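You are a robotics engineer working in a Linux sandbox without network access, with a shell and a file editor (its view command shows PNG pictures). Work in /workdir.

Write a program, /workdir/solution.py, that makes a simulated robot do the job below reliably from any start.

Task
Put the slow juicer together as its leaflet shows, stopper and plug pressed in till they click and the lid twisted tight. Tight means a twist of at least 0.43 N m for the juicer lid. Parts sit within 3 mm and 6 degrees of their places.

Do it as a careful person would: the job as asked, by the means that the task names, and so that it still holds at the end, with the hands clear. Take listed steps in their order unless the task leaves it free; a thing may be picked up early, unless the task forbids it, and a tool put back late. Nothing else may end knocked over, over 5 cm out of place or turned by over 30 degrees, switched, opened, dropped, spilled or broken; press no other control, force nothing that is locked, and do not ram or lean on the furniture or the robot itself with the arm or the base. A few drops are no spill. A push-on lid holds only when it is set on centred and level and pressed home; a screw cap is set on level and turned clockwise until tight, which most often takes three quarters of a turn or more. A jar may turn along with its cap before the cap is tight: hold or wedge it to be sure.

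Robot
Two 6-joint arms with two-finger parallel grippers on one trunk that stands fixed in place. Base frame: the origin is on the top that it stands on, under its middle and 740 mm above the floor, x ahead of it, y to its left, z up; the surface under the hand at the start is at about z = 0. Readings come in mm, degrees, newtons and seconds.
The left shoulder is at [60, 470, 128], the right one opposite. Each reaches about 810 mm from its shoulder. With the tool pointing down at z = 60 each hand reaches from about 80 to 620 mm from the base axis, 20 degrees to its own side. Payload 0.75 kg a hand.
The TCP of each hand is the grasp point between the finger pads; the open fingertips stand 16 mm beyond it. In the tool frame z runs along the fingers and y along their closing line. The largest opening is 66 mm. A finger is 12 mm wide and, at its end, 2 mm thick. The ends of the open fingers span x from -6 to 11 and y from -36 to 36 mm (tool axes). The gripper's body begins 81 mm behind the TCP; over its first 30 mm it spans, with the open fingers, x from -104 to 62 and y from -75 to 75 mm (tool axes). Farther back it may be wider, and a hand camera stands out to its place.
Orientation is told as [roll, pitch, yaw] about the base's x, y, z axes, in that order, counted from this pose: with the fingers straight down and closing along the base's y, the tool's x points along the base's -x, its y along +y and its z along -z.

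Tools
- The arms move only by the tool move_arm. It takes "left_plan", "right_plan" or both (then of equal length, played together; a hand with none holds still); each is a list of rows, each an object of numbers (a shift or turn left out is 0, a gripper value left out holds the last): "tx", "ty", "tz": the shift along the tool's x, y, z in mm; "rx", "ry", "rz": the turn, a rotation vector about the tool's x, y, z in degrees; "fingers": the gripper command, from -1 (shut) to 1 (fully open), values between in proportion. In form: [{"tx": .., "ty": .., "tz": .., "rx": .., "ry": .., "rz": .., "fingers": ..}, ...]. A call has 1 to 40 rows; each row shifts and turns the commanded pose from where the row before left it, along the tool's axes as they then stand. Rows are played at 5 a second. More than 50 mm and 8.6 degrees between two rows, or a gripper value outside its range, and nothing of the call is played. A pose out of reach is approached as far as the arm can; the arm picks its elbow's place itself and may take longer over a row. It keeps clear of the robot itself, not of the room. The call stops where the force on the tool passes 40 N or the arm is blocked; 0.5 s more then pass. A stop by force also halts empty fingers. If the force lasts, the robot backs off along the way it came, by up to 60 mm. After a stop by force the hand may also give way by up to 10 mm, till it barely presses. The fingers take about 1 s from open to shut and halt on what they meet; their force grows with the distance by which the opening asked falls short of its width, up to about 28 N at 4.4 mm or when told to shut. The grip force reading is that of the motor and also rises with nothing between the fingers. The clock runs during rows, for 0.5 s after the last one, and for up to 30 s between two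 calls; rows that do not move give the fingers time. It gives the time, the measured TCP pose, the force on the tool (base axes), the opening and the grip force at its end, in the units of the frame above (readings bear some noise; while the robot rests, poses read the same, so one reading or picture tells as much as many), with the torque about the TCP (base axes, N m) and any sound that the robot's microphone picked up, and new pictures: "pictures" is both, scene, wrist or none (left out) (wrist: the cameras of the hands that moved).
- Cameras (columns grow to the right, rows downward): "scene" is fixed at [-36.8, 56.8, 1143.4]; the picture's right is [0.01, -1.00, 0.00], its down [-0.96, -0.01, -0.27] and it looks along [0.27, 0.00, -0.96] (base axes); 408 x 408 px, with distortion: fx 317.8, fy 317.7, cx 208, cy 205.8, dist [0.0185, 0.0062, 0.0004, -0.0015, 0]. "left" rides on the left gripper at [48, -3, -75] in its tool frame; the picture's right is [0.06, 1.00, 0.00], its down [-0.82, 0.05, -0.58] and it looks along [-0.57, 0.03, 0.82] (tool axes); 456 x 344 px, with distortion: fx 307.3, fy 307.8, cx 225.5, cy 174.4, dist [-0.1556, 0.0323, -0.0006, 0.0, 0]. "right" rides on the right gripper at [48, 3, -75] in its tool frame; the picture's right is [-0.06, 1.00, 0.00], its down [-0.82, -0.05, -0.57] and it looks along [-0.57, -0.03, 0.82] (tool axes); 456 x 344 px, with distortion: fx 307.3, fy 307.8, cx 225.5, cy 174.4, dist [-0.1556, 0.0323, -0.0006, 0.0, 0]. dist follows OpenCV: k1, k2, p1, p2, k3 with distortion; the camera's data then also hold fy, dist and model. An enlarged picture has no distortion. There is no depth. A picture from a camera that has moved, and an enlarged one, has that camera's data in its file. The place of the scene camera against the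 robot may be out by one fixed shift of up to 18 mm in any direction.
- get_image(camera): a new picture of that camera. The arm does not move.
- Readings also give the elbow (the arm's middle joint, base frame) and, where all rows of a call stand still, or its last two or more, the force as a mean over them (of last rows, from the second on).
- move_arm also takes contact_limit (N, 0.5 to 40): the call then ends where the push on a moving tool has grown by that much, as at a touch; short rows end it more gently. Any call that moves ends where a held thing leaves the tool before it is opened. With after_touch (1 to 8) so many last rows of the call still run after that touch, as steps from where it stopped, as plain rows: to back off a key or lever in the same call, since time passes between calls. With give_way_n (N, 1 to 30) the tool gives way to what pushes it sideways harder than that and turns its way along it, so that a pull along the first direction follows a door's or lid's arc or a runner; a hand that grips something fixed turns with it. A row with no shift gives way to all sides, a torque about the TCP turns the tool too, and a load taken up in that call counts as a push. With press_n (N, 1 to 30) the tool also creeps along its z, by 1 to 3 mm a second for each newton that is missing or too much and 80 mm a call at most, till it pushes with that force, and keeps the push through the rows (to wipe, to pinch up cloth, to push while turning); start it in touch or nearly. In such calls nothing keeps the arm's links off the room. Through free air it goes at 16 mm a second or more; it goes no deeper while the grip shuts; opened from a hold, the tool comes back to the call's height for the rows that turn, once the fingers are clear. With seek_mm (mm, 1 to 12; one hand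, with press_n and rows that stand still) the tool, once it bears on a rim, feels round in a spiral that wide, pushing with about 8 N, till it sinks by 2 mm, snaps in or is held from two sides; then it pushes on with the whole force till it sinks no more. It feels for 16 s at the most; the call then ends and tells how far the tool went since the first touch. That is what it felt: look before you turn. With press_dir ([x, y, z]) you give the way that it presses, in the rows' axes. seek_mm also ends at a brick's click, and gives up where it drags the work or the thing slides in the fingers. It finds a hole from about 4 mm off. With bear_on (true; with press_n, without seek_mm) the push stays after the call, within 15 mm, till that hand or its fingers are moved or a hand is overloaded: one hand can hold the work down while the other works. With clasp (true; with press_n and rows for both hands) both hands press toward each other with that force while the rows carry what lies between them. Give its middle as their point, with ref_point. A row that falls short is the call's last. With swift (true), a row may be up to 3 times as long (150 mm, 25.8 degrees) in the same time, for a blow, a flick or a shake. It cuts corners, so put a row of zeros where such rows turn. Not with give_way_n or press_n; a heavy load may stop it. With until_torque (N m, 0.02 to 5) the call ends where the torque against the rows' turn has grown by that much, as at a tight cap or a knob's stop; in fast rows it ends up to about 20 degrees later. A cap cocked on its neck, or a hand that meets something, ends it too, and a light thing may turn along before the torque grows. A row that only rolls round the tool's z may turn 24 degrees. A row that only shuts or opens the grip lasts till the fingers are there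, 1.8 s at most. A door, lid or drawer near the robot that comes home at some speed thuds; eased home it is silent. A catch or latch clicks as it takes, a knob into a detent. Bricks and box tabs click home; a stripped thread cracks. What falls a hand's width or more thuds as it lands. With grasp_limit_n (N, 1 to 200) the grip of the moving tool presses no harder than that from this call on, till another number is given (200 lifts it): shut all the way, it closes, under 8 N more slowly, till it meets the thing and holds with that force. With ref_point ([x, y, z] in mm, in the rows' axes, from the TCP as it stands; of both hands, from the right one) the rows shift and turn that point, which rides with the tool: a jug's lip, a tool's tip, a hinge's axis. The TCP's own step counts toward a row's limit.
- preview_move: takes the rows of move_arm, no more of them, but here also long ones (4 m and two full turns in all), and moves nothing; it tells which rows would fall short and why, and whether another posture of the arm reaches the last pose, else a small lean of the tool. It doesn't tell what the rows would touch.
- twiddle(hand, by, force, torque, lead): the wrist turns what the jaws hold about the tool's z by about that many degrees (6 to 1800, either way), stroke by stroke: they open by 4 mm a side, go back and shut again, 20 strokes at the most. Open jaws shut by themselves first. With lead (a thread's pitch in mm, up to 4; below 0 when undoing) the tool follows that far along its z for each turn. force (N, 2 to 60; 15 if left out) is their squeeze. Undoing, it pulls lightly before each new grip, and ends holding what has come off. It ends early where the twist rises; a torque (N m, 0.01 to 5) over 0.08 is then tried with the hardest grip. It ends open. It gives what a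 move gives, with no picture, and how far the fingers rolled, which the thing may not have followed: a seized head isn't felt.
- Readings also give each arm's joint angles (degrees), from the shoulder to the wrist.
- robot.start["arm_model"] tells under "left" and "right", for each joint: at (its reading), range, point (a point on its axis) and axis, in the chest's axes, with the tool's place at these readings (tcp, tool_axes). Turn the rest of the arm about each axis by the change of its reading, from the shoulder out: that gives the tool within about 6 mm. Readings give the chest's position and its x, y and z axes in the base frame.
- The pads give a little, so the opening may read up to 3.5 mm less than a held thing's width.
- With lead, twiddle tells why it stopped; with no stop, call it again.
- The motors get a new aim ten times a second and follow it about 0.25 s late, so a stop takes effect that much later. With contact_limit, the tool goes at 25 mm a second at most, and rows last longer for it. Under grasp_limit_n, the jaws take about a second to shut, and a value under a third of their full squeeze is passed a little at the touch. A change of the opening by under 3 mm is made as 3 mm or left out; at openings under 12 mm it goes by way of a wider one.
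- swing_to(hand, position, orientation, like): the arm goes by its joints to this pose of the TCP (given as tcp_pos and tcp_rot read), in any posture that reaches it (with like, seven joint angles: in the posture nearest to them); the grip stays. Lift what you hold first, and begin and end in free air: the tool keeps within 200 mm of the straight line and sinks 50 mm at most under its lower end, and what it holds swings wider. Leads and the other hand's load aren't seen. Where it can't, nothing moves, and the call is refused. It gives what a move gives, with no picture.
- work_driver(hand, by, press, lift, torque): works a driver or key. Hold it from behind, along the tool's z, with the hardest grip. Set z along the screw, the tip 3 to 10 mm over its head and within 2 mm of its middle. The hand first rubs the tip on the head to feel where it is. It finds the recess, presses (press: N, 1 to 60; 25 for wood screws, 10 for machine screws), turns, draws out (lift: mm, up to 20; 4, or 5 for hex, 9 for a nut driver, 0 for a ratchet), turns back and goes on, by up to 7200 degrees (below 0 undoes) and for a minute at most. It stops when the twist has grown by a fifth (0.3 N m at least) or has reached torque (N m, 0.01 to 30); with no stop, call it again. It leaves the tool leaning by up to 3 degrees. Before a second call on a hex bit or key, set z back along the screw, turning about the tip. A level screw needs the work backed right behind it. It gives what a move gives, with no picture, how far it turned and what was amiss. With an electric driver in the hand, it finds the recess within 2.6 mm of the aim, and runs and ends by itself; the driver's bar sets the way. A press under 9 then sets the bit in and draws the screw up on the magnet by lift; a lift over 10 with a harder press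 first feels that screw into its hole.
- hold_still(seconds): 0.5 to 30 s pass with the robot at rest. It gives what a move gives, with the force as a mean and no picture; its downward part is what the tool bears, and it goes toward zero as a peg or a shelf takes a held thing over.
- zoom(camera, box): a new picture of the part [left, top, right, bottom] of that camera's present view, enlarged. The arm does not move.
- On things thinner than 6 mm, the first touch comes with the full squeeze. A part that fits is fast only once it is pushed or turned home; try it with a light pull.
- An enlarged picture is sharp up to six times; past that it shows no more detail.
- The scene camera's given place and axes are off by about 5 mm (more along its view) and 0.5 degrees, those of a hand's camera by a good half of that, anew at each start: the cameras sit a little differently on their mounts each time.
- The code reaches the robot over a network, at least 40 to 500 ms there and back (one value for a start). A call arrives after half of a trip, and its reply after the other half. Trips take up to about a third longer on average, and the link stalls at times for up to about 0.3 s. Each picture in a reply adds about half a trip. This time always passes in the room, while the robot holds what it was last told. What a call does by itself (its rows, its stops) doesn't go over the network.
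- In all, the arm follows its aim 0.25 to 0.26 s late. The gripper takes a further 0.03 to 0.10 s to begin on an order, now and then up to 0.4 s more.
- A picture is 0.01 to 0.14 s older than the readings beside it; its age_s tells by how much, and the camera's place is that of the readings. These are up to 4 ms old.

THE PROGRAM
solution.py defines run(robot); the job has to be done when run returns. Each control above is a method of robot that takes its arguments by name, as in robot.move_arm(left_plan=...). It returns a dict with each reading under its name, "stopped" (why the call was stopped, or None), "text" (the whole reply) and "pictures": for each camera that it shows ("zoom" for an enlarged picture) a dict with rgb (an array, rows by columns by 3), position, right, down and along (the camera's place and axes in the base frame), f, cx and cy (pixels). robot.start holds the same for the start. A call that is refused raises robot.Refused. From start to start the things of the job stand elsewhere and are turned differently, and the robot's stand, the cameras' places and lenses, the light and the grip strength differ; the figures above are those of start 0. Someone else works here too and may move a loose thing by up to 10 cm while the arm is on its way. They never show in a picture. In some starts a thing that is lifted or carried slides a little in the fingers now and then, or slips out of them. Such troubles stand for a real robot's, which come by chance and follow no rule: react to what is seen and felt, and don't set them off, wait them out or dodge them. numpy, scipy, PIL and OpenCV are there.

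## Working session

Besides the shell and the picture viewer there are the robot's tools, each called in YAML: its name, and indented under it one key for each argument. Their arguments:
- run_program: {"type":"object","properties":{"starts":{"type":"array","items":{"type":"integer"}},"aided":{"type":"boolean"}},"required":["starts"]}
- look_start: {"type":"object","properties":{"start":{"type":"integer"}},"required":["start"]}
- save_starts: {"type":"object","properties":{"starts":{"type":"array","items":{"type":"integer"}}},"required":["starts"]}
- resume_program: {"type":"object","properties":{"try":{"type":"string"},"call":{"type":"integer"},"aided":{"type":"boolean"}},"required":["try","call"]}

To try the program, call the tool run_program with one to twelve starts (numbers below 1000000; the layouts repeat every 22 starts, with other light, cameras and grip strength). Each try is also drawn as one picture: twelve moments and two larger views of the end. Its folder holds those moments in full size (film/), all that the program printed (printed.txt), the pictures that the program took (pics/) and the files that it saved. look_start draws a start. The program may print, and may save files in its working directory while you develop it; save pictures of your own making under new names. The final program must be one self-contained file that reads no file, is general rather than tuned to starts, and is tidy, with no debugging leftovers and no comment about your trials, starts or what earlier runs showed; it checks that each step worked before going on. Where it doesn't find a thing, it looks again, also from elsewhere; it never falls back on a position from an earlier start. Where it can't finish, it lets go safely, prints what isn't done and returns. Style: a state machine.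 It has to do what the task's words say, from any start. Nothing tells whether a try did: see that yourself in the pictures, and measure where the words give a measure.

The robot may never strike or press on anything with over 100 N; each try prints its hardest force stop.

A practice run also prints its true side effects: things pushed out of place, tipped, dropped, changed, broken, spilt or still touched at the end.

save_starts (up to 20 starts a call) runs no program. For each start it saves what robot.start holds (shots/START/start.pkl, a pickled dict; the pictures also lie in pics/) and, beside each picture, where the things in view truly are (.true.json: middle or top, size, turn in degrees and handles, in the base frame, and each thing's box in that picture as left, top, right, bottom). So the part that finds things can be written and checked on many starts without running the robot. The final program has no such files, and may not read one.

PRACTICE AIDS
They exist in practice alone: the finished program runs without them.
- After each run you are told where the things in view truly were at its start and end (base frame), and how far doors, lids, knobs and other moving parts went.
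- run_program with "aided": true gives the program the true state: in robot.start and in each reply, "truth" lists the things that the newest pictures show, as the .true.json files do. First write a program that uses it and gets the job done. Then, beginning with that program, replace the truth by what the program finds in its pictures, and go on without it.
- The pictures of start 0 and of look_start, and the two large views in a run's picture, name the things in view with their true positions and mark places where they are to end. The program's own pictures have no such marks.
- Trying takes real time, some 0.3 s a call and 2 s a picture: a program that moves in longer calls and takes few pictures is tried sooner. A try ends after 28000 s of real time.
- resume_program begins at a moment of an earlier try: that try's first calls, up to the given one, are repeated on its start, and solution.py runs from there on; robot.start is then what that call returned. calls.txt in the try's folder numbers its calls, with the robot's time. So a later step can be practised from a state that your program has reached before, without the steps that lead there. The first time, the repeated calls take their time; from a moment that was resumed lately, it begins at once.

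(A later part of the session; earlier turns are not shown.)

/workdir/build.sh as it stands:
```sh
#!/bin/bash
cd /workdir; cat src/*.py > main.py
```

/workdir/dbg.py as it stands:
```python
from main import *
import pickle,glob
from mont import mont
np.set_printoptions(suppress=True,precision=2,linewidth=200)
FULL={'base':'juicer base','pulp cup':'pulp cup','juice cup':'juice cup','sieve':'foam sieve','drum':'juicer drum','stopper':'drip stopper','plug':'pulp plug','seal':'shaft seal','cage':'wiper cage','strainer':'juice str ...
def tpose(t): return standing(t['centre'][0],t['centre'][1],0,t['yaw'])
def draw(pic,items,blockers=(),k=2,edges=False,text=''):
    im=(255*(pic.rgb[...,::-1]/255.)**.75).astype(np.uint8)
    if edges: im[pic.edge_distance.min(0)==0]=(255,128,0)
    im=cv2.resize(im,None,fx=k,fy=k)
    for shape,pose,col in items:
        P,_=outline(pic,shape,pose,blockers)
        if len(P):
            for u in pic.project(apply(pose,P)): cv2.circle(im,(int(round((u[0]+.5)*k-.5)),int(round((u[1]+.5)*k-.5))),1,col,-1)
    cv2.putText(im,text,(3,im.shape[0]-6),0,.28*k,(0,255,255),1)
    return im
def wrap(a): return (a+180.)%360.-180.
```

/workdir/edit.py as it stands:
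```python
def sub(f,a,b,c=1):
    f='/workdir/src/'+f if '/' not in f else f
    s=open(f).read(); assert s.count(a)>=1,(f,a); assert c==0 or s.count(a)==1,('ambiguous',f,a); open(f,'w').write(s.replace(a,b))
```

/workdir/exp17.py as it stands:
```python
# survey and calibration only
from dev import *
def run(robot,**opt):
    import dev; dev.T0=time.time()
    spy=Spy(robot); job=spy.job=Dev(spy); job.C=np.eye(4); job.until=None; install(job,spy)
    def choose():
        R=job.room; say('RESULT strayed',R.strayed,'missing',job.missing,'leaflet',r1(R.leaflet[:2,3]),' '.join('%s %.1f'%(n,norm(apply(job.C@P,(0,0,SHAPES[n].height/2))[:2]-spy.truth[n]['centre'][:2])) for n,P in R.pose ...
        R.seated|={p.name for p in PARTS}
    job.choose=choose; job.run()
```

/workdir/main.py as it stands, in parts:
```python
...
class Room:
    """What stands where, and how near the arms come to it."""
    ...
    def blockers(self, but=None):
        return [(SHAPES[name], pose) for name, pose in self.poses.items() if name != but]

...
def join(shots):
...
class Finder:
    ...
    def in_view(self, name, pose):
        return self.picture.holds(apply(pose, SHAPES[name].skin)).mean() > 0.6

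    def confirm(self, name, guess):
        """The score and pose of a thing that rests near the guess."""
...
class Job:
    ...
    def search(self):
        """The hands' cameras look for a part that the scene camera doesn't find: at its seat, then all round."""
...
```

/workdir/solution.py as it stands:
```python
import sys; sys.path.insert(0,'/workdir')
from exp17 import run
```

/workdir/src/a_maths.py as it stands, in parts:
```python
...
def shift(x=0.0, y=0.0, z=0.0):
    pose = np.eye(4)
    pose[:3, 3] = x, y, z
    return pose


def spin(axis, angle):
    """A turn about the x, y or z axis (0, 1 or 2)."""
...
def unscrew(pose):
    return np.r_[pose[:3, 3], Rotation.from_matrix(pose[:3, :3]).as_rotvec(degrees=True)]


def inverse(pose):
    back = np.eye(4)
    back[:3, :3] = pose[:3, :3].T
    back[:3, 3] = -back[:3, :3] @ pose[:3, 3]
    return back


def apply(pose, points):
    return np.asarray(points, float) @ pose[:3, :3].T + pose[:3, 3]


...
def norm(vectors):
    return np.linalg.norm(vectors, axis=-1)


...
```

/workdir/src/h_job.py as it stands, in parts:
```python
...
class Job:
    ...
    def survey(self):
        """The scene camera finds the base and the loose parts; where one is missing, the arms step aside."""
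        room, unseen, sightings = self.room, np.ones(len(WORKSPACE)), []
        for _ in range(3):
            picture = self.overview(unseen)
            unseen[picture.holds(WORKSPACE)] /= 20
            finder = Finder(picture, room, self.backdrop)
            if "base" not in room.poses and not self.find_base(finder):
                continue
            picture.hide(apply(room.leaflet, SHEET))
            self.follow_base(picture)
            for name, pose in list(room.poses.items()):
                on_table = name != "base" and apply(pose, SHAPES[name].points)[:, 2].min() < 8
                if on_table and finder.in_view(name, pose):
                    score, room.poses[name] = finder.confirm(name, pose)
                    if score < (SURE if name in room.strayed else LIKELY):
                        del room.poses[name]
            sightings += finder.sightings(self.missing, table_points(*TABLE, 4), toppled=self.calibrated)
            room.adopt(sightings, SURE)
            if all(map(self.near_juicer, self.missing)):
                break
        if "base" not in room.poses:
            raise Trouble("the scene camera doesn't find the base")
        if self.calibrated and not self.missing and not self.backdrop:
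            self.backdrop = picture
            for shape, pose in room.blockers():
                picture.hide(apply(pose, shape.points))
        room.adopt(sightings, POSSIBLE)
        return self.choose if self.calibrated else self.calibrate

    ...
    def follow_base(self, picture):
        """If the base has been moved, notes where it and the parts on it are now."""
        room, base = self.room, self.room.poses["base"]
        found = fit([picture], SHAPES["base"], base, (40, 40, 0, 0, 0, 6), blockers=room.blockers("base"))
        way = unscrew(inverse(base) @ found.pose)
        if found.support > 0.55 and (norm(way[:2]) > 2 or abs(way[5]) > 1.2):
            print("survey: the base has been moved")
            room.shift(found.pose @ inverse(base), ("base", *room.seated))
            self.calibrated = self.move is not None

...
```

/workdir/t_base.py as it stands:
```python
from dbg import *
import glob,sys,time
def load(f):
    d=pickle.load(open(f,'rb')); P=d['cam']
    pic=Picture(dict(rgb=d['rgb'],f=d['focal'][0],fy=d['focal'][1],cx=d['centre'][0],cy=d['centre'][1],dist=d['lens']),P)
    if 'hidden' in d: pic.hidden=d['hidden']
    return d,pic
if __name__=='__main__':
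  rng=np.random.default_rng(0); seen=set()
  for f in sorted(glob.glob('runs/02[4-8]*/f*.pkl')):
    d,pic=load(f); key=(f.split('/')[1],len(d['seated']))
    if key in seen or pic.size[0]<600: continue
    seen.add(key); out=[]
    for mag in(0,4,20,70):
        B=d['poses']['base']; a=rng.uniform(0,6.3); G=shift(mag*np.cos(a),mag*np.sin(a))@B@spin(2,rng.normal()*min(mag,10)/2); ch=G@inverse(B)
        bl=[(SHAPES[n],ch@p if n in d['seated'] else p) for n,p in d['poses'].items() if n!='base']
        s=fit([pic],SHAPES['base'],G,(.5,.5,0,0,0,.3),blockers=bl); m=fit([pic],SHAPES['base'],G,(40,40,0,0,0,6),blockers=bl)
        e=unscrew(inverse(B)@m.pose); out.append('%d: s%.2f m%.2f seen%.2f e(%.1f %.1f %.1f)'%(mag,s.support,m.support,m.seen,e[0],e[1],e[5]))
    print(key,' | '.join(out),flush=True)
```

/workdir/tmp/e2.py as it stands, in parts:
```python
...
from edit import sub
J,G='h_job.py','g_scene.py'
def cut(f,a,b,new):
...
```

```bash
cd /workdir && cat > tmp/e1.py <<'E'
import sys; sys.path.insert(0,'/workdir')
from edit import sub
sub('h_job.py','''        room, unseen, sightings = self.room, np.ones(len(WORKSPACE)), []
        for _ in range(3):''','''        room, unseen, sightings = self.room, np.ones(len(WORKSPACE)), []
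        unchecked = [name for name, pose in room.poses.items()
                     if name != "base" and apply(pose, SHAPES[name].points)[:, 2].min() < 8]
        for _ in range(3):''')
sub('h_job.py','''            for name, pose in list(room.poses.items()):
                on_table = name != "base" and apply(pose, SHAPES[name].points)[:, 2].min() < 8
                if on_table and finder.in_view(name, pose):
                    score, room.poses[name] = finder.confirm(name, pose)
                    if score < (SURE if name in room.strayed else LIKELY):
                        del room.poses[name]
''','''            for name in [name for name in unchecked if finder.in_view(name, room.poses[name])]:
                unchecked.remove(name)
                score, room.poses[name] = finder.confirm(name, room.poses[name])
                if score < (SURE if name in room.strayed else LIKELY):
                    del room.poses[name]
''')
sub('h_job.py','''        found = fit([picture], SHAPES["base"], base, (40, 40, 0, 0, 0, 6), blockers=room.blockers("base"))
        way = unscrew(inverse(base) @ found.pose)
        if found.support > 0.55 and (norm(way[:2]) > 2 or abs(way[5]) > 1.2):
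''','''        still, found = (fit([picture], SHAPES["base"], base, spread, blockers=room.blockers("base"))
                        for spread in ((0.1, 0.1, 0, 0, 0, 0.05), (40, 40, 0, 0, 0, 6)))
        if found.support > max(0.55, still.support + 0.15) and norm(apply(found.pose, TRAY_ENDS) - apply(base, TRAY_ENDS)).max() > 2.5:
''')
E
cat > tmp/t_fb.py <<'E'
import sys; sys.path.insert(0,'/workdir')
from t_base import *
import glob
rng=np.random.default_rng(0)
for f in sorted(glob.glob('runs/047_start*/f00[2356].pkl'))+sorted(glob.glob('runs/043_start4[5689]/f*.pkl'))[::2]:
    d,pic=load(f); room=Room(); room.poses=d['poses']
    if pic.size[0]<600: continue
    B=room.poses['base']; out=[]
    for mag,yaw in((0,0),(2.5,0),(0,2),(5,1)):
        a=rng.uniform(0,6.3); base=shift(mag*np.cos(a),mag*np.sin(a))@B@spin(2,yaw)
        still, found = (fit([pic], SHAPES["base"], base, spread, blockers=room.blockers("base"))
                        for spread in ((0.1, 0.1, 0, 0, 0, 0.05), (40, 40, 0, 0, 0, 6)))
        out.append('%.2f %.2f %s'%(still.support,found.support,np.round(unscrew(inverse(B)@found.pose)[[0,1,5]],1)))
    print(f[9:],' | '.join(out))
E
python tmp/t_fb.py
```

```text
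start112/f002.pkl 0.71 0.71 [-0.3 -0.1 -1.1] | 0.69 0.74 [-0.5 -0.2 -1.2] | 0.67 0.73 [-0.  -0.3 -0.6] | 0.49 0.74 [-0.2 -0.2 -0.5]
start112/f003.pkl 0.71 0.75 [-0.2 -0.2 -0.6] | 0.56 0.74 [-0.2 -0.2 -0.3] | 0.65 0.71 [-0.2 -0.2  0.6] | 0.47 0.73 [ 0.3 -0.4 -0.5]
start112/f005.pkl 0.71 0.75 [-0.8 -0.7 -0. ] | 0.54 0.77 [-1.1 -0.6 -0.2] | 0.65 0.74 [-0.3 -0.1 -0.4] | 0.48 0.72 [ 0.1 -0.3 -0.4]
start112/f006.pkl 0.71 0.73 [-1.2 -1.1  0.1] | 0.49 0.73 [-0.2 -0.2 -0.5] | 0.64 0.77 [-1.2 -0.9 -0.1] | 0.49 0.76 [-1.1 -0.7 -0.2]
start114/f002.pkl 0.87 0.88 [ 0.  -0.1 -4.3] | 0.62 0.87 [ 0.  -0.   1.1] | 0.86 0.84 [ 0.  -0.  -0.9] | 0.49 0.84 [ 0.  -0.1 -6. ]
start114/f003.pkl 0.86 0.86 [-0.  0.  0.] | 0.59 0.86 [ 0. -0.  0.] | 0.75 0.86 [ 0. -0. -0.] | 0.45 0.86 [0. 0. 0.]
start114/f005.pkl 0.88 0.87 [-0.1  0.1 -1.2] | 0.54 0.87 [-0.   0.1 -1.7] | 0.83 0.90 [-0.   0.1 -0.4] | 0.34 0.87 [-0.   0.1 -1.4]
start114/f006.pkl 0.86 0.86 [-0.  0.  0.] | 0.60 0.86 [ 0. -0.  0.] | 0.75 0.85 [ 0. -0.  0.] | 0.52 0.86 [ 0. -0.  0.]
start118/f002.pkl 0.85 0.82 [-0.1 -0.1  1.2] | 0.60 0.83 [-0.1 -0.1  1.2] | 0.82 0.82 [-0.1 -0.1  1.1] | 0.51 0.84 [0. 0. 0.]
start118/f003.pkl 0.84 0.84 [ 0.  -0.1 -0.1] | 0.54 0.85 [-0.   0.2  0.3] | 0.82 0.84 [-0.  -0.1 -0.1] | 0.58 0.84 [ 0. -0. -0.]
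start118/f005.pkl 0.85 0.84 [0. 0. 0.] | 0.63 0.84 [0. 0. 0.] | 0.82 0.81 [-0.1  0.1  1.6] | 0.55 0.84 [0. 0. 0.]
start118/f006.pkl 0.84 0.84 [-0.  -0.1 -0.1] | 0.53 0.85 [0.  0.2 0.3] | 0.82 0.84 [-0.  -0.  -0.1] | 0.54 0.85 [-0.   0.2  0.5]
start133/f002.pkl 0.84 0.84 [ 0.  0. -0.] | 0.69 0.84 [ 0.  0. -0.] | 0.73 0.84 [ 0.  0. -0.] | 0.48 0.84 [ 0.  0. -0.]
start133/f003.pkl 0.84 0.84 [ 0.  0. -0.] | 0.63 0.84 [ 0.  0. -0.] | 0.74 0.84 [ 0.  0. -0.] | 0.49 0.84 [ 0. -0. -0.]
start133/f005.pkl 0.84 0.84 [ 0. -0. -0.] | 0.68 0.84 [ 0. -0. -0.] | 0.73 0.84 [ 0. -0. -0.] | 0.43 0.84 [ 0. -0. -0.]
start133/f006.pkl 0.84 0.84 [ 0.  0. -0.] | 0.67 0.84 [ 0.  0. -0.] | 0.73 0.84 [ 0.  0. -0.] | 0.48 0.84 [ 0.  0. -0.]
start47/f002.pkl 0.83 0.88 [0.1 0.1 0.6] | 0.53 0.88 [0.1 0.1 0.5] | 0.80 0.84 [-0.1  0.1 -0.5] | 0.36 0.88 [0.1 0.1 0.6]
start47/f003.pkl 0.85 0.87 [0.1 0.2 0.4] | 0.61 0.87 [0.2 0.2 0.4] | 0.74 0.87 [0.2 0.2 0.4] | 0.46 0.87 [0.1 0.2 0.4]
start47/f005.pkl 0.85 0.87 [-0.   0.2 -0.5] | 0.51 0.87 [ 0.   0.2 -0.5] | 0.75 0.87 [-0.   0.2 -0.5] | 0.48 0.87 [-0.   0.2 -0.5]
start47/f006.pkl 0.78 0.82 [ 0.2  0.3 -0.7] | 0.64 0.80 [ 0.1  0.1 -1.2] | 0.72 0.83 [ 0.3  0.4 -0.7] | 0.45 0.83 [ 0.2  0.3 -0.7]
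start97/f002.pkl 0.82 0.81 [-0.2  0.2 -0.1] | 0.58 0.81 [-0.2  0.2 -0.1] | 0.66 0.82 [-0.2  0.2 -0.1] | 0.62 0.81 [-0.2  0.2 -0.1]
start97/f003.pkl 0.94 0.94 [0.1 0.  0.8] | 0.66 0.94 [0.1 0.  1.5] | 0.91 0.95 [0.1 0.  0.7] | 0.49 0.93 [0.1 0.  0.7]
start97/f005.pkl 0.83 0.83 [-0.2 -0.1  0.1] | 0.63 0.82 [-0.2 -0.1  0.1] | 0.67 0.82 [-0.2 -0.1  0.1] | 0.50 0.82 [-0.2 -0.1  0.1]
start97/f006.pkl 0.95 0.95 [ 0.1  0.  -0.2] | 0.57 0.93 [0.1 0.  1.7] | 0.93 0.94 [0.  0.  0.6] | 0.47 0.94 [0.  0.  0.7]
```

```bash
cd /workdir && sed -i 's/ and norm(apply(found.pose, TRAY_ENDS) - apply(base, TRAY_ENDS)).max() > 2.5:/:/; s/still.support + 0.15/still.support + 0.13/' tmp/e1.py && python tmp/e1.py && ./build.sh && python lint.py; cat tmp/sol_dev.py; cp tmp/sol_dev.py solution.py; cat brief.py
```

```text
unused local arc in __init__
unused local x in __init__
unused local random in route
unused globals set()
unused attrs {'remedy'}
long []
import sys; sys.path.insert(0,'/workdir')
from dev import run
import sys,re
for d in sys.argv[1:]:
    print('#####',d)
    L=open(d+'/log.txt').read().split('\n'); out=[]; cur=''
    for l in L:
        m=re.match(r'\s+hold sup ([\d.]+) seen [\d.]+ k ([\d.]+) n (\d+) \[(.*?)\] open ([\d.]+) tilt ([\d.]+) at \[(.*?)\] z([-\d.]+) (?:T\[(.*?)\] z([-\d.]+) tilt (\d+))?',l)
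        if m:
            v=[float(x) for x in m[4].split()]; e=[a-b for a,b in zip(map(float,m[7].split()+[m[8]]),map(float,m[9].split()+[m[10]]))] if m[9] else [0]
            if float(m[1])>.6 and max(map(abs,v[:3]))<3 and max(map(abs,v[3:]))<5 and max(map(abs,e))<3.2: cur+=' h'; continue
            cur+=' H(%s %s e%s t%s)'%(m[1],m[4],[round(x) for x in e],m[11]); continue
        m=re.match(r'\s+look (.*?) (FAILED)? sup ([\d.]+) seen [\d.]+ col ([\d.]+) \[.*?\] at \[(.*?)\] z([-\d.]+) tilt ([\d.]+) (?:T\[(.*?)\] z([-\d.]+) tilt (\d+))?',l)
        if m:
            e=[a-b for a,b in zip(map(float,m[5].split()+[m[6]]),map(float,m[8].split()+[m[9]]))] if m[8] else [0]
            if not m[2] and float(m[3])>.62 and max(map(abs,e))<2.5 and float(m[7])<3: cur+=' l'; continue
            cur+=' L(%s%s e%s t%s/%s)'%(m[2] or '',m[3],[round(x) for x in e],m[7],m[10]); continue
        m=re.match(r'\s+\[\d+\] come_down +([-\d.]+) foot \[(.*?)\] tilt ([\d.]+)',l)
        if m: cur+=' d' if float(m[1])<1.5 and max(abs(float(x)) for x in m[2].split()[:2])<1.5 else ' D(%s t%s)'%(m[2],m[3]); continue
        m=re.match(r'\s+\[\d+\] come_down \[(.*?)\]',l)
        if m: cur+=' g' if max(abs(float(x)) for x in m[1].split())<2 else ' G(%s)'%m[1]; continue
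        m=re.match(r'\s+\[\d+\] press (\d+) tips \[.*? ([-\d.]+)\]',l)
        if m: cur+=' p%s:%s'%(m[1],m[2]); continue
        m=re.match(r'\s+\[\d+\] roll ([-\d]+) ([-\d.]+)',l)
        if m: cur+=' r'+m[2]; continue
        m=re.match(r'\s+\[(\d+)\] MOVED (.*?) \[(.*?)\] \[(.*?)\] (\d+)',l)
        if m:
            e=[float(b)-float(a) for a,b in zip(m[3].split(),m[4].split())]
            if max(map(abs,e))>3.5 or int(m[5])>3: cur+=' MOVED[%s](%s %s t%s)'%(m[1],m[2],[round(x) for x in e],m[5])
            continue
        if 'spouts' in l: cur+=' s'+l.split()[2]; continue
        if 'bear_down' in l: cur+=' b'; continue
        if ' sink ' in l or 'find True missing []'==l.strip(): continue
        if l.startswith('==') or l.startswith('END'): out.append(cur); cur=re.sub(r' real \d+','',l); continue
        if out and out[-1].startswith('') and cur.startswith('END'): cur+=' |'+re.sub(r'\.0| tilt 0| yaw \S+','',l.strip()); continue
        cur+=' '+re.sub(r' t \d+ real \d+| None','',l.strip())
    print('\n'.join(out+[cur]))
```

run_program:
  starts: [47,97,114,118,112,69]
  aided: true

```text
start 47: the program ran to its end; ended at 1242 s after 435 calls; force stops 0; side effects: none; picture: runs/048_start47/film.png
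truly, at the start (base frame, mm): juicer base middle [320.0, -70.0, 69.0], turned -90.0 degrees; juice cup middle [240.0, -371.0, 35.0], turned -180.0 degrees; pulp cup middle [206.0, -481.0, 35.0], turned 88.0 degrees; foam sieve middle [105.0, -225.0, 12.0], turned -63.0 degrees; juicer drum middle [475.0, 190.0, 25.0], turned -90.0 degrees; shaft seal middle [118.0, -92.0, 5.0], turned 66.0 degrees; wiper cage middle [424.0, -326.0, 28.0], turned 3.0 degrees; juice strainer middle [575.0, -385.0, 33.0], turned -132.0 degrees; juicer auger middle [402.0, -435.0, 35.0], turned 162.0 degrees; feed hopper middle [467.0, -201.0, 18.0], turned -84.0 degrees; food pusher middle [187.0, -2.0, 40.0], turned 159.0 degrees; drip stopper middle [360.0, 177.0, 11.0], turned 73.0 degrees; pulp plug middle [107.0, -341.0, 11.0], turned -76.0 degrees; juicer lid middle [140.0, 125.0, 46.0], turned -99.0 degrees; puzzle slider middle [325.0, 480.0, 14.0], turned -90.0 degrees; locking bone middle [235.0, 480.0, 11.0], turned -90.0 degrees
truly, at the end (base frame, mm): juicer base middle [320.0, -70.0, 69.0], turned -90.0 degrees; juice cup middle [320.0, 62.0, 47.0], turned -108.0 degrees; pulp cup middle [320.0, -202.0, 47.0], turned 117.0 degrees; foam sieve middle [321.0, 62.0, 80.0], turned -60.0 degrees; juicer drum middle [475.0, 190.0, 25.0], turned -90.0 degrees; shaft seal middle [118.0, -92.0, 5.0], turned 66.0 degrees; wiper cage middle [424.0, -326.0, 28.0], turned 3.0 degrees; juice strainer middle [575.0, -385.0, 33.0], turned -132.0 degrees; juicer auger middle [402.0, -435.0, 35.0], turned 162.0 degrees; feed hopper middle [467.0, -201.0, 18.0], turned -84.0 degrees; food pusher middle [187.0, -2.0, 40.0], turned 159.0 degrees; drip stopper middle [360.0, 177.0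, 11.0], turned 73.0 degrees; pulp plug middle [107.0, -341.0, 11.0], turned -76.0 degrees; juicer lid middle [140.0, 125.0, 46.0], turned -99.0 degrees; puzzle board middle [310.0, 810.0, 33.0], turned -90.0 degrees; feeder leaflet middle [429.0, -950.0, 133.0], turned -90.0 degrees
lower: the right arm stopped in row 3 (right hand): the held thing left the tool; the commanded pose is now the measured one
choose: no arm can take the sieve
choose: no arm can take the sieve
choose: no arm can take the sieve
choose: no arm can take the sieve
choose: no arm can take the sieve
choose: no arm can take the sieve
choose: no arm can take the sieve
choose: no arm can take the sieve
choose: no arm can take the sieve
choose: no arm can take the sieve
inspect: the sieve is not where it seemed to be
Not done: the sieve is not in its place.
Not done: the drum is not in its place.
Not done: the stopper is not in its place.
Not done: the plug is not in its place.
Not done: the seal is not in its place.
Not done: the cage is not in its place.
Not done: the strainer is not in its place.
Not done: the auger is not in its place.
Not done: the lid is not in its place.
Not done: the hopper is not in its place.
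Not done: the pusher is not in its place.

start 97: the program ran to its end; ended at 1100 s after 666 calls; force stops 0; side effects: none; picture: runs/048_start97/film.png
truly, at the start (base frame, mm): juicer base middle [361.0, -65.0, 69.0], turned -90.0 degrees; juice cup middle [267.0, -417.0, 35.0], turned -94.0 degrees; pulp cup middle [516.0, -340.0, 35.0], turned -160.0 degrees; foam sieve middle [217.0, -182.0, 12.0], turned 110.0 degrees; juicer drum middle [521.0, 203.0, 25.0], turned -90.0 degrees; shaft seal middle [228.0, -43.0, 5.0], turned -127.0 degrees; wiper cage middle [490.0, -500.0, 28.0], turned -118.0 degrees; juice strainer middle [649.0, -372.0, 33.0], turned 163.0 degrees; juicer auger middle [290.0, -329.0, 35.0], turned -88.0 degrees; feed hopper middle [514.0, -227.0, 18.0], turned -92.0 degrees; food pusher middle [307.0, 162.0, 40.0], turned -153.0 degrees; drip stopper middle [155.0, 61.0, 11.0], turned -20.0 degrees; pulp plug middle [245.0, 94.0, 11.0], turned 128.0 degrees; juicer lid middle [357.0, 317.0, 46.0], turned 116.0 degrees; juicer leaflet middle [684.0, -70.0, 133.0], turned -90.0 degrees
truly, at the end (base frame, mm): juicer base middle [361.0, -65.0, 69.0], turned -90.0 degrees; juice cup middle [359.0, 66.0, 47.0], turned -66.0 degrees; pulp cup middle [362.0, -198.0, 47.0], turned -128.0 degrees; foam sieve middle [359.0, 65.0, 80.0], turned 152.0 degrees; juicer drum middle [361.0, -66.0, 130.0], turned -91.0 degrees; feed hopper middle [361.0, -65.0, 243.0], turned -106.0 degrees; food pusher middle [361.0, -66.0, 234.0], turned -169.0 degrees; drip stopper middle [362.0, 12.0, 130.0], turned -7.0 degrees; pulp plug middle [360.0, -145.0, 130.0], turned -175.0 degrees; juicer lid middle [361.0,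 -66.0, 191.0], turned -133.0 degrees; puzzle board middle [360.0, 810.0, 33.0], turned -90.0 degrees; feeder cover middle [200.0, -715.0, 15.0], turned -90.0 degrees; nectar basin middle [200.0, -950.0, 34.0], turned -90.0 degrees; feeder leaflet middle [479.0, -950.0, 133.0], turned -90.0 degrees; hiding cup middle [515.0, 840.0, 21.0], turned -90.0 degrees; locking bone middle [285.0, 565.0, 11.0], turned -90.0 degrees

start 114: the program ran to its end; ended at 1026 s after 624 calls; force stops 0; side effects: none; picture: runs/048_start114/film.png
truly, at the start (base frame, mm): juicer base middle [289.0, -67.0, 69.0], turned -87.0 degrees; juice cup middle [140.0, -271.0, 35.0], turned -119.0 degrees; pulp cup middle [340.0, -497.0, 35.0], turned 97.0 degrees; foam sieve middle [119.0, -164.0, 12.0], turned 83.0 degrees; juicer drum middle [454.0, 179.0, 25.0], turned -89.0 degrees; shaft seal middle [163.0, -9.0, 5.0], turned 30.0 degrees; wiper cage middle [320.0, -349.0, 28.0], turned -144.0 degrees; juice strainer middle [613.0, -373.0, 33.0], turned -140.0 degrees; juicer auger middle [475.0, -465.0, 35.0], turned -180.0 degrees; feed hopper middle [471.0, -191.0, 18.0], turned -91.0 degrees; food pusher middle [107.0, 53.0, 40.0], turned -22.0 degrees; drip stopper middle [409.0, -12.0, 11.0], turned 149.0 degrees; pulp plug middle [487.0, 20.0, 11.0], turned 94.0 degrees; juicer lid middle [191.0, 239.0, 46.0], turned -87.0 degrees; puzzle slider middle [325.0, 480.0, 14.0], turned -90.0 degrees; puzzle wheel middle [445.0, 535.0, 11.0], turned -90.0 degrees
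truly, at the end (base frame, mm): juicer base middle [289.0, -67.0, 69.0], turned -87.0 degrees; juice cup middle [282.0, 63.0, 47.0], turned -102.0 degrees; pulp cup middle [295.0, -200.0, 47.0], turned 160.0 degrees; foam sieve middle [282.0, 64.0, 80.0], turned 105.0 degrees; juicer drum middle [289.0, -67.0, 130.0], turned -89.0 degrees; feed hopper middle [289.0, -67.0, 243.0], turned -42.0 degrees; food pusher middle [288.0, -67.0, 234.0], turned -96.0 degrees; drip stopper middle [287.0, 11.0, 130.0], turned -179.0 degrees; pulp plug middle [290.0, -146.0, 130.0], turned 141.0 degrees; juicer lid middle [289.0, -67.0, 191.0], turned 37.0 degrees; puzzle board middle [310.0, 810.0, 33.0], turned -90.0 degrees; feeder leaflet middle [429.0, -950.0, 133.0], turned -90.0 degrees; feeder cover middle [150.0, -715.0, 15.0], turned -90.0 degrees; nectar basin middle [150.0, -950.0, 34.0], turned -90.0 degrees; locking bone middle [235.0, 565.0, 11.0], turned -90.0 degrees; puzzle slider middle [325.0, 565.0, 14.0], turned -90.0 degrees

start 118: the program ran to its end; ended at 1258 s after 674 calls; force stops 0; side effects: none; picture: runs/048_start118/film.png
truly, at the start (base frame, mm): juicer base middle [320.0, -70.0, 69.0], turned -90.0 degrees; juice cup middle [228.0, -385.0, 35.0], turned 12.0 degrees; pulp cup middle [264.0, -513.0, 35.0], turned 75.0 degrees; foam sieve middle [161.0, -211.0, 12.0], turned -107.0 degrees; juicer drum middle [475.0, 190.0, 25.0], turned -90.0 degrees; shaft seal middle [156.0, -124.0, 5.0], turned -175.0 degrees; wiper cage middle [354.0, -339.0, 28.0], turned -94.0 degrees; juice strainer middle [571.0, -400.0, 33.0], turned -117.0 degrees; juicer auger middle [404.0, -457.0, 35.0], turned 69.0 degrees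; feed hopper middle [467.0, -40.0, 18.0], turned -77.0 degrees; food pusher middle [183.0, 13.0, 40.0], turned 69.0 degrees; drip stopper middle [212.0, -76.0, 11.0], turned 16.0 degrees; pulp plug middle [127.0, -343.0, 11.0], turned -26.0 degrees; juicer lid middle [136.0, 165.0, 46.0], turned -91.0 degrees; puzzle wheel middle [445.0, 535.0, 11.0], turned -90.0 degrees; puzzle slider middle [325.0, 565.0, 14.0], turned -90.0 degrees
truly, at the end (base frame, mm): juicer base middle [320.0, -70.0, 69.0], turned -90.0 degrees; juice cup middle [319.0, 62.0, 47.0], turned 69.0 degrees; pulp cup middle [319.0, -203.0, 47.0], turned 133.0 degrees; foam sieve middle [319.0, 63.0, 80.0], turned -89.0 degrees; juicer drum middle [319.0, -71.0, 130.0], turned -91.0 degrees; shaft seal middle [338.0, -51.0, 115.0], turned 98.0 degrees; wiper cage middle [354.0, -339.0, 28.0], turned -94.0 degrees; juice strainer middle [571.0, -400.0, 33.0], turned -117.0 degrees; juicer auger middle [404.0, -457.0, 35.0], turned 69.0 degrees; feed hopper middle [467.0, -40.0, 18.0], turned -77.0 degrees; food pusher middle [183.0, 13.0, 40.0], turned 69.0 degrees; drip stopper middle [320.0, 7.0, 130.0], turned -77.0 degrees; pulp plug middle [318.0, -150.0, 130.0], turned 4.0 degrees; juicer lid middle [136.0, 165.0, 46.0], turned -91.0 degrees; feeder leaflet middle [429.0, -950.0, 133.0], turned -90.0 degrees; feeder cover middle [150.0, -715.0, 15.0], turned -90.0 degrees
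verify: the seal doesn't show in its place
grasp: the fingers meet something above the seal
grasp: the fingers meet something above the seal
grasp: the fingers meet something above the seal
grasp: the fingers meet something above the seal
grasp: the fingers meet something above the seal
grasp: the fingers meet something above the seal
grasp: the fingers meet something above the seal
grasp: the fingers meet something above the seal
grasp: the fingers meet something above the seal
grasp: the fingers meet something above the seal
grasp: the fingers meet something above the seal
Not done: the seal is not in its place.
Not done: the cage is not in its place.
Not done: the strainer is not in its place.
Not done: the auger is not in its place.
Not done: the lid is not in its place.
Not done: the hopper is not in its place.
Not done: the pusher is not in its place.

start 112: the program ran to its end; ended at 1221 s after 662 calls; force stops 0; side effects: none; picture: runs/048_start112/film.png
truly, at the start (base frame, mm): juicer base middle [370.0, -70.0, 69.0], turned -90.0 degrees; juice cup middle [185.0, -383.0, 35.0], turned 1.0 degrees; pulp cup middle [291.0, -330.0, 35.0], turned 14.0 degrees; foam sieve middle [221.0, -174.0, 12.0], turned -157.0 degrees; juicer drum middle [525.0, 190.0, 25.0], turned -90.0 degrees; shaft seal middle [518.0, -45.0, 5.0], turned -54.0 degrees; wiper cage middle [457.0, -325.0, 28.0], turned -94.0 degrees; juice strainer middle [636.0, -415.0, 33.0], turned 118.0 degrees; juicer auger middle [493.0, -447.0, 35.0], turned -176.0 degrees; feed hopper middle [525.0, -200.0, 18.0], turned -90.0 degrees; food pusher middle [104.0, 69.0, 40.0], turned -53.0 degrees; drip stopper middle [498.0, -106.0, 11.0], turned 148.0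 degrees; pulp plug middle [237.0, -11.0, 11.0], turned -87.0 degrees; juicer lid middle [346.0, 214.0, 46.0], turned 169.0 degrees; locking bone middle [285.0, 480.0, 11.0], turned -90.0 degrees; puzzle slider middle [375.0, 480.0, 14.0], turned -90.0 degrees
truly, at the end (base frame, mm): juicer base middle [370.0, -70.0, 69.0], turned -90.0 degrees; juice cup middle [370.0, 62.0, 47.0], turned 77.0 degrees; pulp cup middle [370.0, -202.0, 47.0], turned 14.0 degrees; foam sieve middle [371.0, 62.0, 80.0], turned -116.0 degrees; juicer drum middle [370.0, -70.0, 130.0], turned -91.0 degrees; feed hopper middle [370.0, -70.0, 243.0], turned -74.0 degrees; food pusher middle [370.0, -71.0, 234.0], turned -112.0 degrees; drip stopper middle [372.0, 8.0, 130.0], turned 119.0 degrees; juicer lid middle [370.0, -70.0, 191.0], turned -93.0 degrees; feeder cover middle [200.0, -715.0, 15.0], turned -90.0 degrees; nectar basin middle [200.0, -950.0, 34.0], turned -90.0 degrees; feeder leaflet middle [479.0, -950.0, 133.0], turned -90.0 degrees; feeder flower middle [170.0, -1100.0, 5.0], turned -56.0 degrees
put_aside: the left arm stopped in row 1 (left hand): the held thing left the tool; the commanded pose is now the measured one

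start 69: the program ran to its end; ended at 1864 s after 839 calls; force stops 0; side effects: none; picture: runs/048_start69/film.png
truly, at the start (base frame, mm): juicer base middle [320.0, -70.0, 69.0], turned -90.0 degrees; juice cup middle [240.0, -371.0, 35.0], turned -180.0 degrees; pulp cup middle [206.0, -481.0, 35.0], turned 88.0 degrees; foam sieve middle [105.0, -225.0, 12.0], turned -63.0 degrees; juicer drum middle [475.0, 190.0, 25.0], turned -90.0 degrees; shaft seal middle [118.0, -92.0, 5.0], turned 66.0 degrees; wiper cage middle [424.0, -326.0, 28.0], turned 3.0 degrees; juice strainer middle [575.0, -385.0, 33.0], turned -132.0 degrees; juicer auger middle [402.0, -435.0, 35.0], turned 162.0 degrees; feed hopper middle [467.0, -201.0, 18.0], turned -84.0 degrees; food pusher middle [187.0, -2.0, 40.0], turned 159.0 degrees; drip stopper middle [360.0, 177.0, 11.0], turned 73.0 degrees; pulp plug middle [107.0, -341.0, 11.0], turned -76.0 degrees; juicer lid middle [140.0, 125.0, 46.0], turned -99.0 degrees; puzzle slider middle [325.0, 480.0, 14.0], turned -90.0 degrees; locking bone middle [235.0, 480.0, 11.0], turned -90.0 degrees
truly, at the end (base frame, mm): juicer base middle [320.0, -70.0, 69.0], turned -90.0 degrees; juice cup middle [320.0, 64.0, 47.0], turned -102.0 degrees; pulp cup middle [321.0, -202.0, 47.0], turned 146.0 degrees; foam sieve middle [320.0, 63.0, 80.0], turned -60.0 degrees; juicer drum middle [320.0, -71.0, 130.0], turned -91.0 degrees; feed hopper middle [320.0, -71.0, 243.0], turned -56.0 degrees; food pusher middle [319.0, -71.0, 234.0], turned -170.0 degrees; drip stopper middle [322.0, 7.0, 130.0], turned 45.0 degrees; juicer lid middle [320.0, -71.0, 191.0], turned 76.0 degrees; feeder leaflet middle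 [429.0, -950.0, 133.0], turned -90.0 degrees; feeder cover middle [150.0, -715.0, 15.0], turned -90.0 degrees; nectar basin middle [150.0, -950.0, 34.0], turned -90.0 degrees
verify: the seal is 1.2 mm beside and 0.8 mm above its place, tilted by 5 degrees
carry: the right arm stopped in row 6 (right hand): the held thing left the tool; the commanded pose is now the measured one
grasp: the right arm stopped in row 7 (right hand): the held thing left the tool; the commanded pose is now the measured one
```

```bash
cd /workdir && sed -n '/^== sieve/,$p' runs/048_start47/log.txt | cut -c1-220 | head -40; echo; sed -n '/^== seal/,$p' runs/048_start118/log.txt | cut -c1-260 | head -60
```

```text
== sieve right lean 10 cost 0.7   call 115 t 215 real 340
  look sieve  sup 0.93 seen 0.42 col 0.65 [1.4 -3.0 -0.5] at [105.6 -225.9] z-0.5 tilt 0.3 T[105.0 -225.0] z0 tilt 0 yaw -63
  look sieve  sup 0.92 seen 0.33 col 0.64 [-0.0 0.1 0.0] at [105.6 -225.8] z-0.4 tilt 0.2 T[105.0 -225.0] z0 tilt 0 yaw -63
   [125] come_down [0.2 -0.1 0.3] P -9/4.0 -9/0.9 -8/-0.2 -11/5.1 -8/0.3
    [126] MOVED sieve [105.0 -225.0 12.0] [105.0 -228.0 12.0] 0
  hold sup 0.78 seen 0.22 k 0.70 n 4 [-0.8 0.1 1.0 0.4 -0.9 4.8] open 5.6 tilt 0.5 at [105.9 -229.9] z25.1 T[106.0 -230.0] z26 tilt 1 yaw -67
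  hold sup 0.76 seen 0.21 k 0.70 n 4 [1.3 -0.0 1.5 -3.5 -1.8 0.6] open 4.5 tilt 4.0 at [320.8 60.0] z98.3 T[321.0 60.0] z96 tilt 3 yaw -55
    [138] MOVED juice cup [320.0 62.0 47.0] [322.0 62.0 47.0] 0
    [141] None stopped in row 3 (right hand): the held thing left the tool; the commanded pose is now the measured one
 TROUBLE lower the right arm stopped in row 3 (right hand): the held thing left the tool; the commanded pose is now the measured one
 > recover call 141 t 254 real 391
    [144] MOVED juice cup [322.0 62.0 47.0] [320.0 62.0 47.0] 0
    [144] MOVED sieve [323.0 63.0 80.0] [321.0 62.0 80.0] 0
 > survey call 144 t 259 real 398
  sight True 14s sieve:0.00/0.42 stopper:0.00/0.29 strainer:0.44/0.00 auger:0.44/0.36 pusher:0.43/0.00
  sight True 14s sieve:0.00/0.00 stopper:0.00/0.00 strainer:0.44/0.00 auger:0.44/0.00 pusher:0.42/0.00
  sight True 13s sieve:0.00/0.47 stopper:0.00/0.27 strainer:0.44/0.00 auger:0.45/0.29 pusher:0.42/0.00
  adopt 0.15 missing [] 
    auger at [397.8 -433.9] z-0.0 tilt 0 T[402.0 -435.0] z0 tilt 0 yaw 162 
    pusher at [188.9 -1.0] z-0.0 tilt 0 T[187.0 -2.0] z0 tilt 0 yaw 159 
    sieve at [746.9 -663.7] z37.0 tilt 90 T[321.0 62.0] z68 tilt 0 yaw -60 
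    strainer at [570.0 -385.1] z-0.0 tilt 0 T[575.0 -385.0] z0 tilt 0 yaw -132 
    stopper at [325.6 -266.9] z10.0 tilt 90 T[360.0 177.0] z0 tilt 0 yaw 73
 > inspect call 170 t 317 real 502
 TROUBLE choose no arm can take the sieve
 > recover call 170 t 317 real 518
 > survey call 171 t 349 real 536
  sight True 14s sieve:0.00/0.39 stopper:0.00/0.00 strainer:0.44/0.00 auger:0.45/0.29 pusher:0.42/0.00
  sight True 16s sieve:0.00/0.00 stopper:0.00/0.00 strainer:0.44/0.00 auger:0.45/0.00 pusher:0.43/0.00
  sight True 14s sieve:0.00/0.42 stopper:0.00/0.00 strainer:0.44/0.00 auger:0.44/0.33 pusher:0.43/0.00
  adopt 0.15 missing ['stopper'] 
    strainer at [570.0 -385.1] z-0.0 tilt 0 T[575.0 -385.0] z0 tilt 0 yaw -132 
    auger at [397.8 -433.9] z-0.0 tilt 0 T[402.0 -435.0] z0 tilt 0 yaw 162 
    sieve at [769.0 -697.4] z37.0 tilt 90 T[321.0 62.0] z68 tilt 0 yaw -60 
    pusher at [188.9 -1.1] z-0.0 tilt 0 T[187.0 -2.0] z0 tilt 0 yaw 159
 > inspect call 195 t 401 real 640
 TROUBLE choose no arm can take the sieve
 > recover call 195 t 401 real 654
 > survey call 196 t 434 real 672
  sight True 13s sieve:0.00/0.39 stopper:0.00/0.00 strainer:0.44/0.00 auger:0.45/0.36 pusher:0.42/0.00

== seal right lean 0 cost 1.3   call 268 t 431 real 579
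  look seal  sup 0.85 seen 0.79 col 0.76 [-0.7 0.1 0.7] at [156.4 -124.2] z0.7 tilt 0.3 T[156.0 -124.0] z0 tilt 0 yaw -175
  look seal  sup 0.87 seen 0.78 col 0.77 [0.1 0.3 -0.1] at [156.5 -123.9] z0.7 tilt 0.3 T[156.0 -124.0] z0 tilt 0 yaw -175
   [280] come_down [0.3 0.4 -0.6] P -9/3.5 -7/0.8 -9/-1.4 -6/7.6 -6/2.4 -7/-0.6
  hold sup 0.61 seen 0.67 k 0.81 n 1 [-0.5 1.0 0.2 -0.5 -1.9 -0.3] open 20.5 tilt 1.5 at [155.1 -126.4] z26.7 T[156.0 -127.0] z26 tilt 0 yaw -176
  hold sup 0.56 seen 0.69 k 0.81 n 3 [5.9 0.0 -7.9 -4.0 9.3 5.0] open 20.5 tilt 10.7 at [315.4 -77.2] z167.8 T[319.0 -73.0] z158 tilt 2 yaw 168
   [293] come_down  8.5 foot [-0.1 0.1 8.5] tilt 0.1 [5.7 10.1 8.8] 22.1 P -20/3.2 -17/2.8 -15/-0.3 -13/12.3 -11/10.7 -9/8.5
    [294] MOVED seal [324.0 -63.0 139.0] [339.0 -50.0 115.0] 180
  look seal FAILED sup 0.35 seen 0.74 col 0.27 [2.9 0.8 10.0] at [324.0 -69.4] z150.4 tilt 14.7 T[339.0 -50.0] z110 tilt 180 yaw 100
 TROUBLE verify the seal doesn't show in its place
 > inspect call 297 t 488 real 645
  inspect seal 3 0.60 ('[339.0 -50.0] z118.4', 179) T[339.0 -50.0] z110 tilt 180 yaw 100 9s
== seal right lean 135 cost 26.5 RELAY [250.0 -355.5]  call 303 t 508 real 679
  look seal  sup 0.96 seen 0.56 col 0.40 [0.2 -0.0 0.3] at [339.3 -49.9] z118.7 tilt 177.7 T[339.0 -50.0] z110 tilt 180 yaw 100
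    [306] MOVED drum [320.0 -71.0 130.0] [320.0 -69.0 130.0] 0
    [306] MOVED stopper [320.0 7.0 130.0] [319.0 9.0 130.0] 0
    [311] MOVED plug [322.0 -149.0 130.0] [320.0 -149.0 130.0] 0
  look seal  sup 0.98 seen 0.59 col 0.44 [-0.5 -0.9 0.8] at [338.8 -50.8] z119.5 tilt 177.4 T[339.0 -51.0] z110 tilt 180 yaw 99
   [313] come_down [1.2 0.4 19.7] P 2/9.9 6/9.8 9/10.4 13/19.7
 TROUBLE grasp the fingers meet something above the seal
 > recover call 313 t 539 real 719
 > survey call 315 t 543 real 727
  sight True 2s pusher:0.43/0.00
  sight True 3s pusher:0.43/0.00
  sight True 3s pusher:0.43/0.00
  adopt 0.15 missing [] 
    pusher at [182.6 12.1] z-0.0 tilt 0 T[183.0 13.0] z0 tilt 0 yaw 69
== seal right lean 135 cost 23.6 RELAY [250.0 -355.5]  call 338 t 556 real 786
  look seal  sup 0.99 seen 0.54 col 0.37 [-0.8 -1.4 0.2] at [338.5 -51.3] z118.9 tilt 176.9 T[338.0 -51.0] z110 tilt 180 yaw 99
  look seal  sup 0.97 seen 0.59 col 0.45 [0.3 0.2 0.2] at [338.7 -51.1] z119.1 tilt 178.1 T[339.0 -51.0] z110 tilt 180 yaw 99
   [348] come_down [1.4 0.9 21.2] P 2/10.7 6/11.0 9/11.5 14/21.2
 TROUBLE grasp the fingers meet something above the seal
 > recover call 348 t 609 real 837
    [350] MOVED drum [320.0 -69.0 130.0] [319.0 -71.0 130.0] 0
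    [350] MOVED stopper [319.0 9.0 130.0] [319.0 7.0 130.0] 0
 > survey call 350 t 613 real 846
  sight True 3s pusher:0.44/0.00
  sight True 3s pusher:0.44/0.00
  sight True 3s pusher:0.44/0.00
  adopt 0.15 missing [] 
    pusher at [182.6 12.0] z-0.0 tilt 0 T[183.0 13.0] z0 tilt 0 yaw 69
== seal right lean 135 cost 21.7 RELAY [250.0 -355.5]  call 373 t 626 real 913
  look seal  sup 0.97 seen 0.54 col 0.41 [-0.5 0.1 -0.1] at [338.0 -51.2] z118.8 tilt 176.9 T[338.0 -51.0] z110 tilt 180 yaw 99
    [377] MOVED drum [319.0 -71.0 130.0] [320.0 -69.0 130.0] 0
    [377] MOVED stopper [319.0 7.0 130.0] [320.0 9.0 130.0] 0
    [382] MOVED plug [320.0 -149.0 130.0] [318.0 -149.0 131.0] 0
  look seal  sup 0.97 seen 0.59 col 0.42 [1.0 0.7 0.7] at [338.9 -50.5] z119.5 tilt 177.3 T[339.0 -51.0] z110 tilt 180 yaw 98
   [384] come_down [0.5 0.6 22.8] P 7/13.4 11/22.8
 TROUBLE grasp the fingers meet something above the seal
 > recover call 384 t 682 real 963
    [385] MOVED drum [320.0 -69.0 130.0] [319.0 -69.0 132.0] 2
    [385] MOVED seal [339.0 -50.0 115.0] [339.0 -50.0 117.0] 178
    [385] MOVED plug [318.0 -149.0 131.0] [318.0 -148.0 134.0] 2
    [386] MOVED drum [319.0 -69.0 132.0] [319.0 -70.0 130.0] 0
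    [386] MOVED seal [339.0 -50.0 117.0] [339.0 -51.0 115.0] 180
    [386] MOVED plug [318.0 -148.0 134.0] [318.0 -149.0 130.0] 0
 > survey call 386 t 686 real 970
  sight True 3s pusher:0.43/0.00
  sight True 2s pusher:0.43/0.00
  sight True 2s pusher:0.44/0.00
```

```bash
cd /workdir && cat > tmp/slips.py <<'E'
import glob,re,os
n=0
for d in sorted(glob.glob('runs/0[2-9]*')):
    if not os.path.exists(d+'/log.txt'): continue
    s=open(d+'/solution.py').read()
    if 'exp13' in s or 'exp11' in s: continue
    L=open(d+'/log.txt').read().split('\n'); part=''; cnt=sum(l.startswith('==') for l in L)
    for i,l in enumerate(L):
        if l.startswith('=='): part=' '.join(l.split()[1:5])
        if 'TROUBLE' in l and 'left the tool' in l:
            nm=part.split(' left')[0].split(' right')[0]
            mv=[x.strip() for x in L[i:i+14] if 'MOVED '+nm in x or (' '+nm+' at' in x)][:2]
            print(d[5:],cnt,part,'|',l.split()[1],re.search(r'row \d+',l)[0],'|',mv)
E
python tmp/slips.py | cut -c1-250; ls runs/048_start118/*seal*
```

```text
028_start8 32 sieve right lean 0 | grasp row 5 | ['[484] MOVED sieve [156.0 -212.0 12.0] [154.0 -213.0 13.0] 2']
028_start8 32 sieve right lean 0 | the row 5 | ['[484] MOVED sieve [156.0 -212.0 12.0] [154.0 -213.0 13.0] 2', '[499] MOVED sieve [156.0 -213.0 14.0] [155.0 -213.0 12.0] 0']
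030_start0 17 cage right lean 0 | carry row 6 | []
030_start3 19 hopper right lean 0 | carry row 3 | []
032_start10 18 hopper right lean 0 | carry row 4 | []
032_start7 16 seal right lean 10 | grasp row 7 | []
032_start7 16 seal right lean 10 | grasp row 5 | []
032_start7 16 seal right lean 20 | grasp row 5 | []
032_start7 16 seal right lean 10 | grasp row 6 | []
032_start7 16 seal right lean 20 | grasp row 5 | []
032_start7 16 seal right lean 20 | grasp row 8 | []
032_start7 16 seal right lean 10 | grasp row 5 | []
032_start7 16 seal right lean 10 | grasp row 5 | []
032_start9 16 auger right lean 10 | carry row 13 | []
039_start28 17 lid left lean 30 | carry row 10 | []
041_start7 13 seal right lean 10 | grasp row 6 | []
048_start112 17 lid left lean 30 | put_aside row 1 | ['lid at [347.0 214.7] z-0.0 tilt 0 T[345.0 218.0] z0 tilt 0 yaw 167']
048_start47 3 sieve right lean 10 | lower row 3 | ['[144] MOVED sieve [323.0 63.0 80.0] [321.0 62.0 80.0] 0', 'sieve at [746.9 -663.7] z37.0 tilt 90 T[321.0 62.0] z68 tilt 0 yaw -60']
048_start69 18 auger right lean 10 | carry row 6 | ['auger at [417.8 -411.5] z0.0 tilt 0 T[417.0 -410.0] z0 tilt 0 yaw 176']
048_start69 18 lid right lean 20 | grasp row 7 | ['lid at [139.4 122.5] z-0.0 tilt 0 T[139.0 123.0] z0 tilt 0 yaw -98']
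runs/048_start118/d041_seal_look.jpg
runs/048_start118/d042_seal_look.jpg
runs/048_start118/d043_seal_hold.jpg
runs/048_start118/d044_seal_hold.jpg
runs/048_start118/d045_seal_look.jpg
runs/048_start118/d046_seal_inspect.jpg
runs/048_start118/d047_seal_inspect.jpg
runs/048_start118/d048_seal_inspect.jpg
runs/048_start118/d049_seal_look.jpg
runs/048_start118/d050_seal_look.jpg
runs/048_start118/d054_seal_look.jpg
runs/048_start118/d055_seal_look.jpg
runs/048_start118/d059_seal_look.jpg
runs/048_start118/d060_seal_look.jpg
runs/048_start118/d064_seal_look.jpg
runs/048_start118/d065_seal_look.jpg
runs/048_start118/d069_seal_look.jpg
runs/048_start118/d070_seal_look.jpg
runs/048_start118/d074_seal_look.jpg
runs/048_start118/d075_seal_look.jpg
runs/048_start118/d079_seal_look.jpg
runs/048_start118/d080_seal_look.jpg
runs/048_start118/d084_seal_look.jpg
runs/048_start118/d085_seal_look.jpg
runs/048_start118/d089_seal_look.jpg
runs/048_start118/d090_seal_look.jpg
runs/048_start118/d094_seal_look.jpg
runs/048_start118/d095_seal_look.jpg
runs/048_start118/d099_seal_look.jpg
runs/048_start118/d100_seal_look.jpg
```

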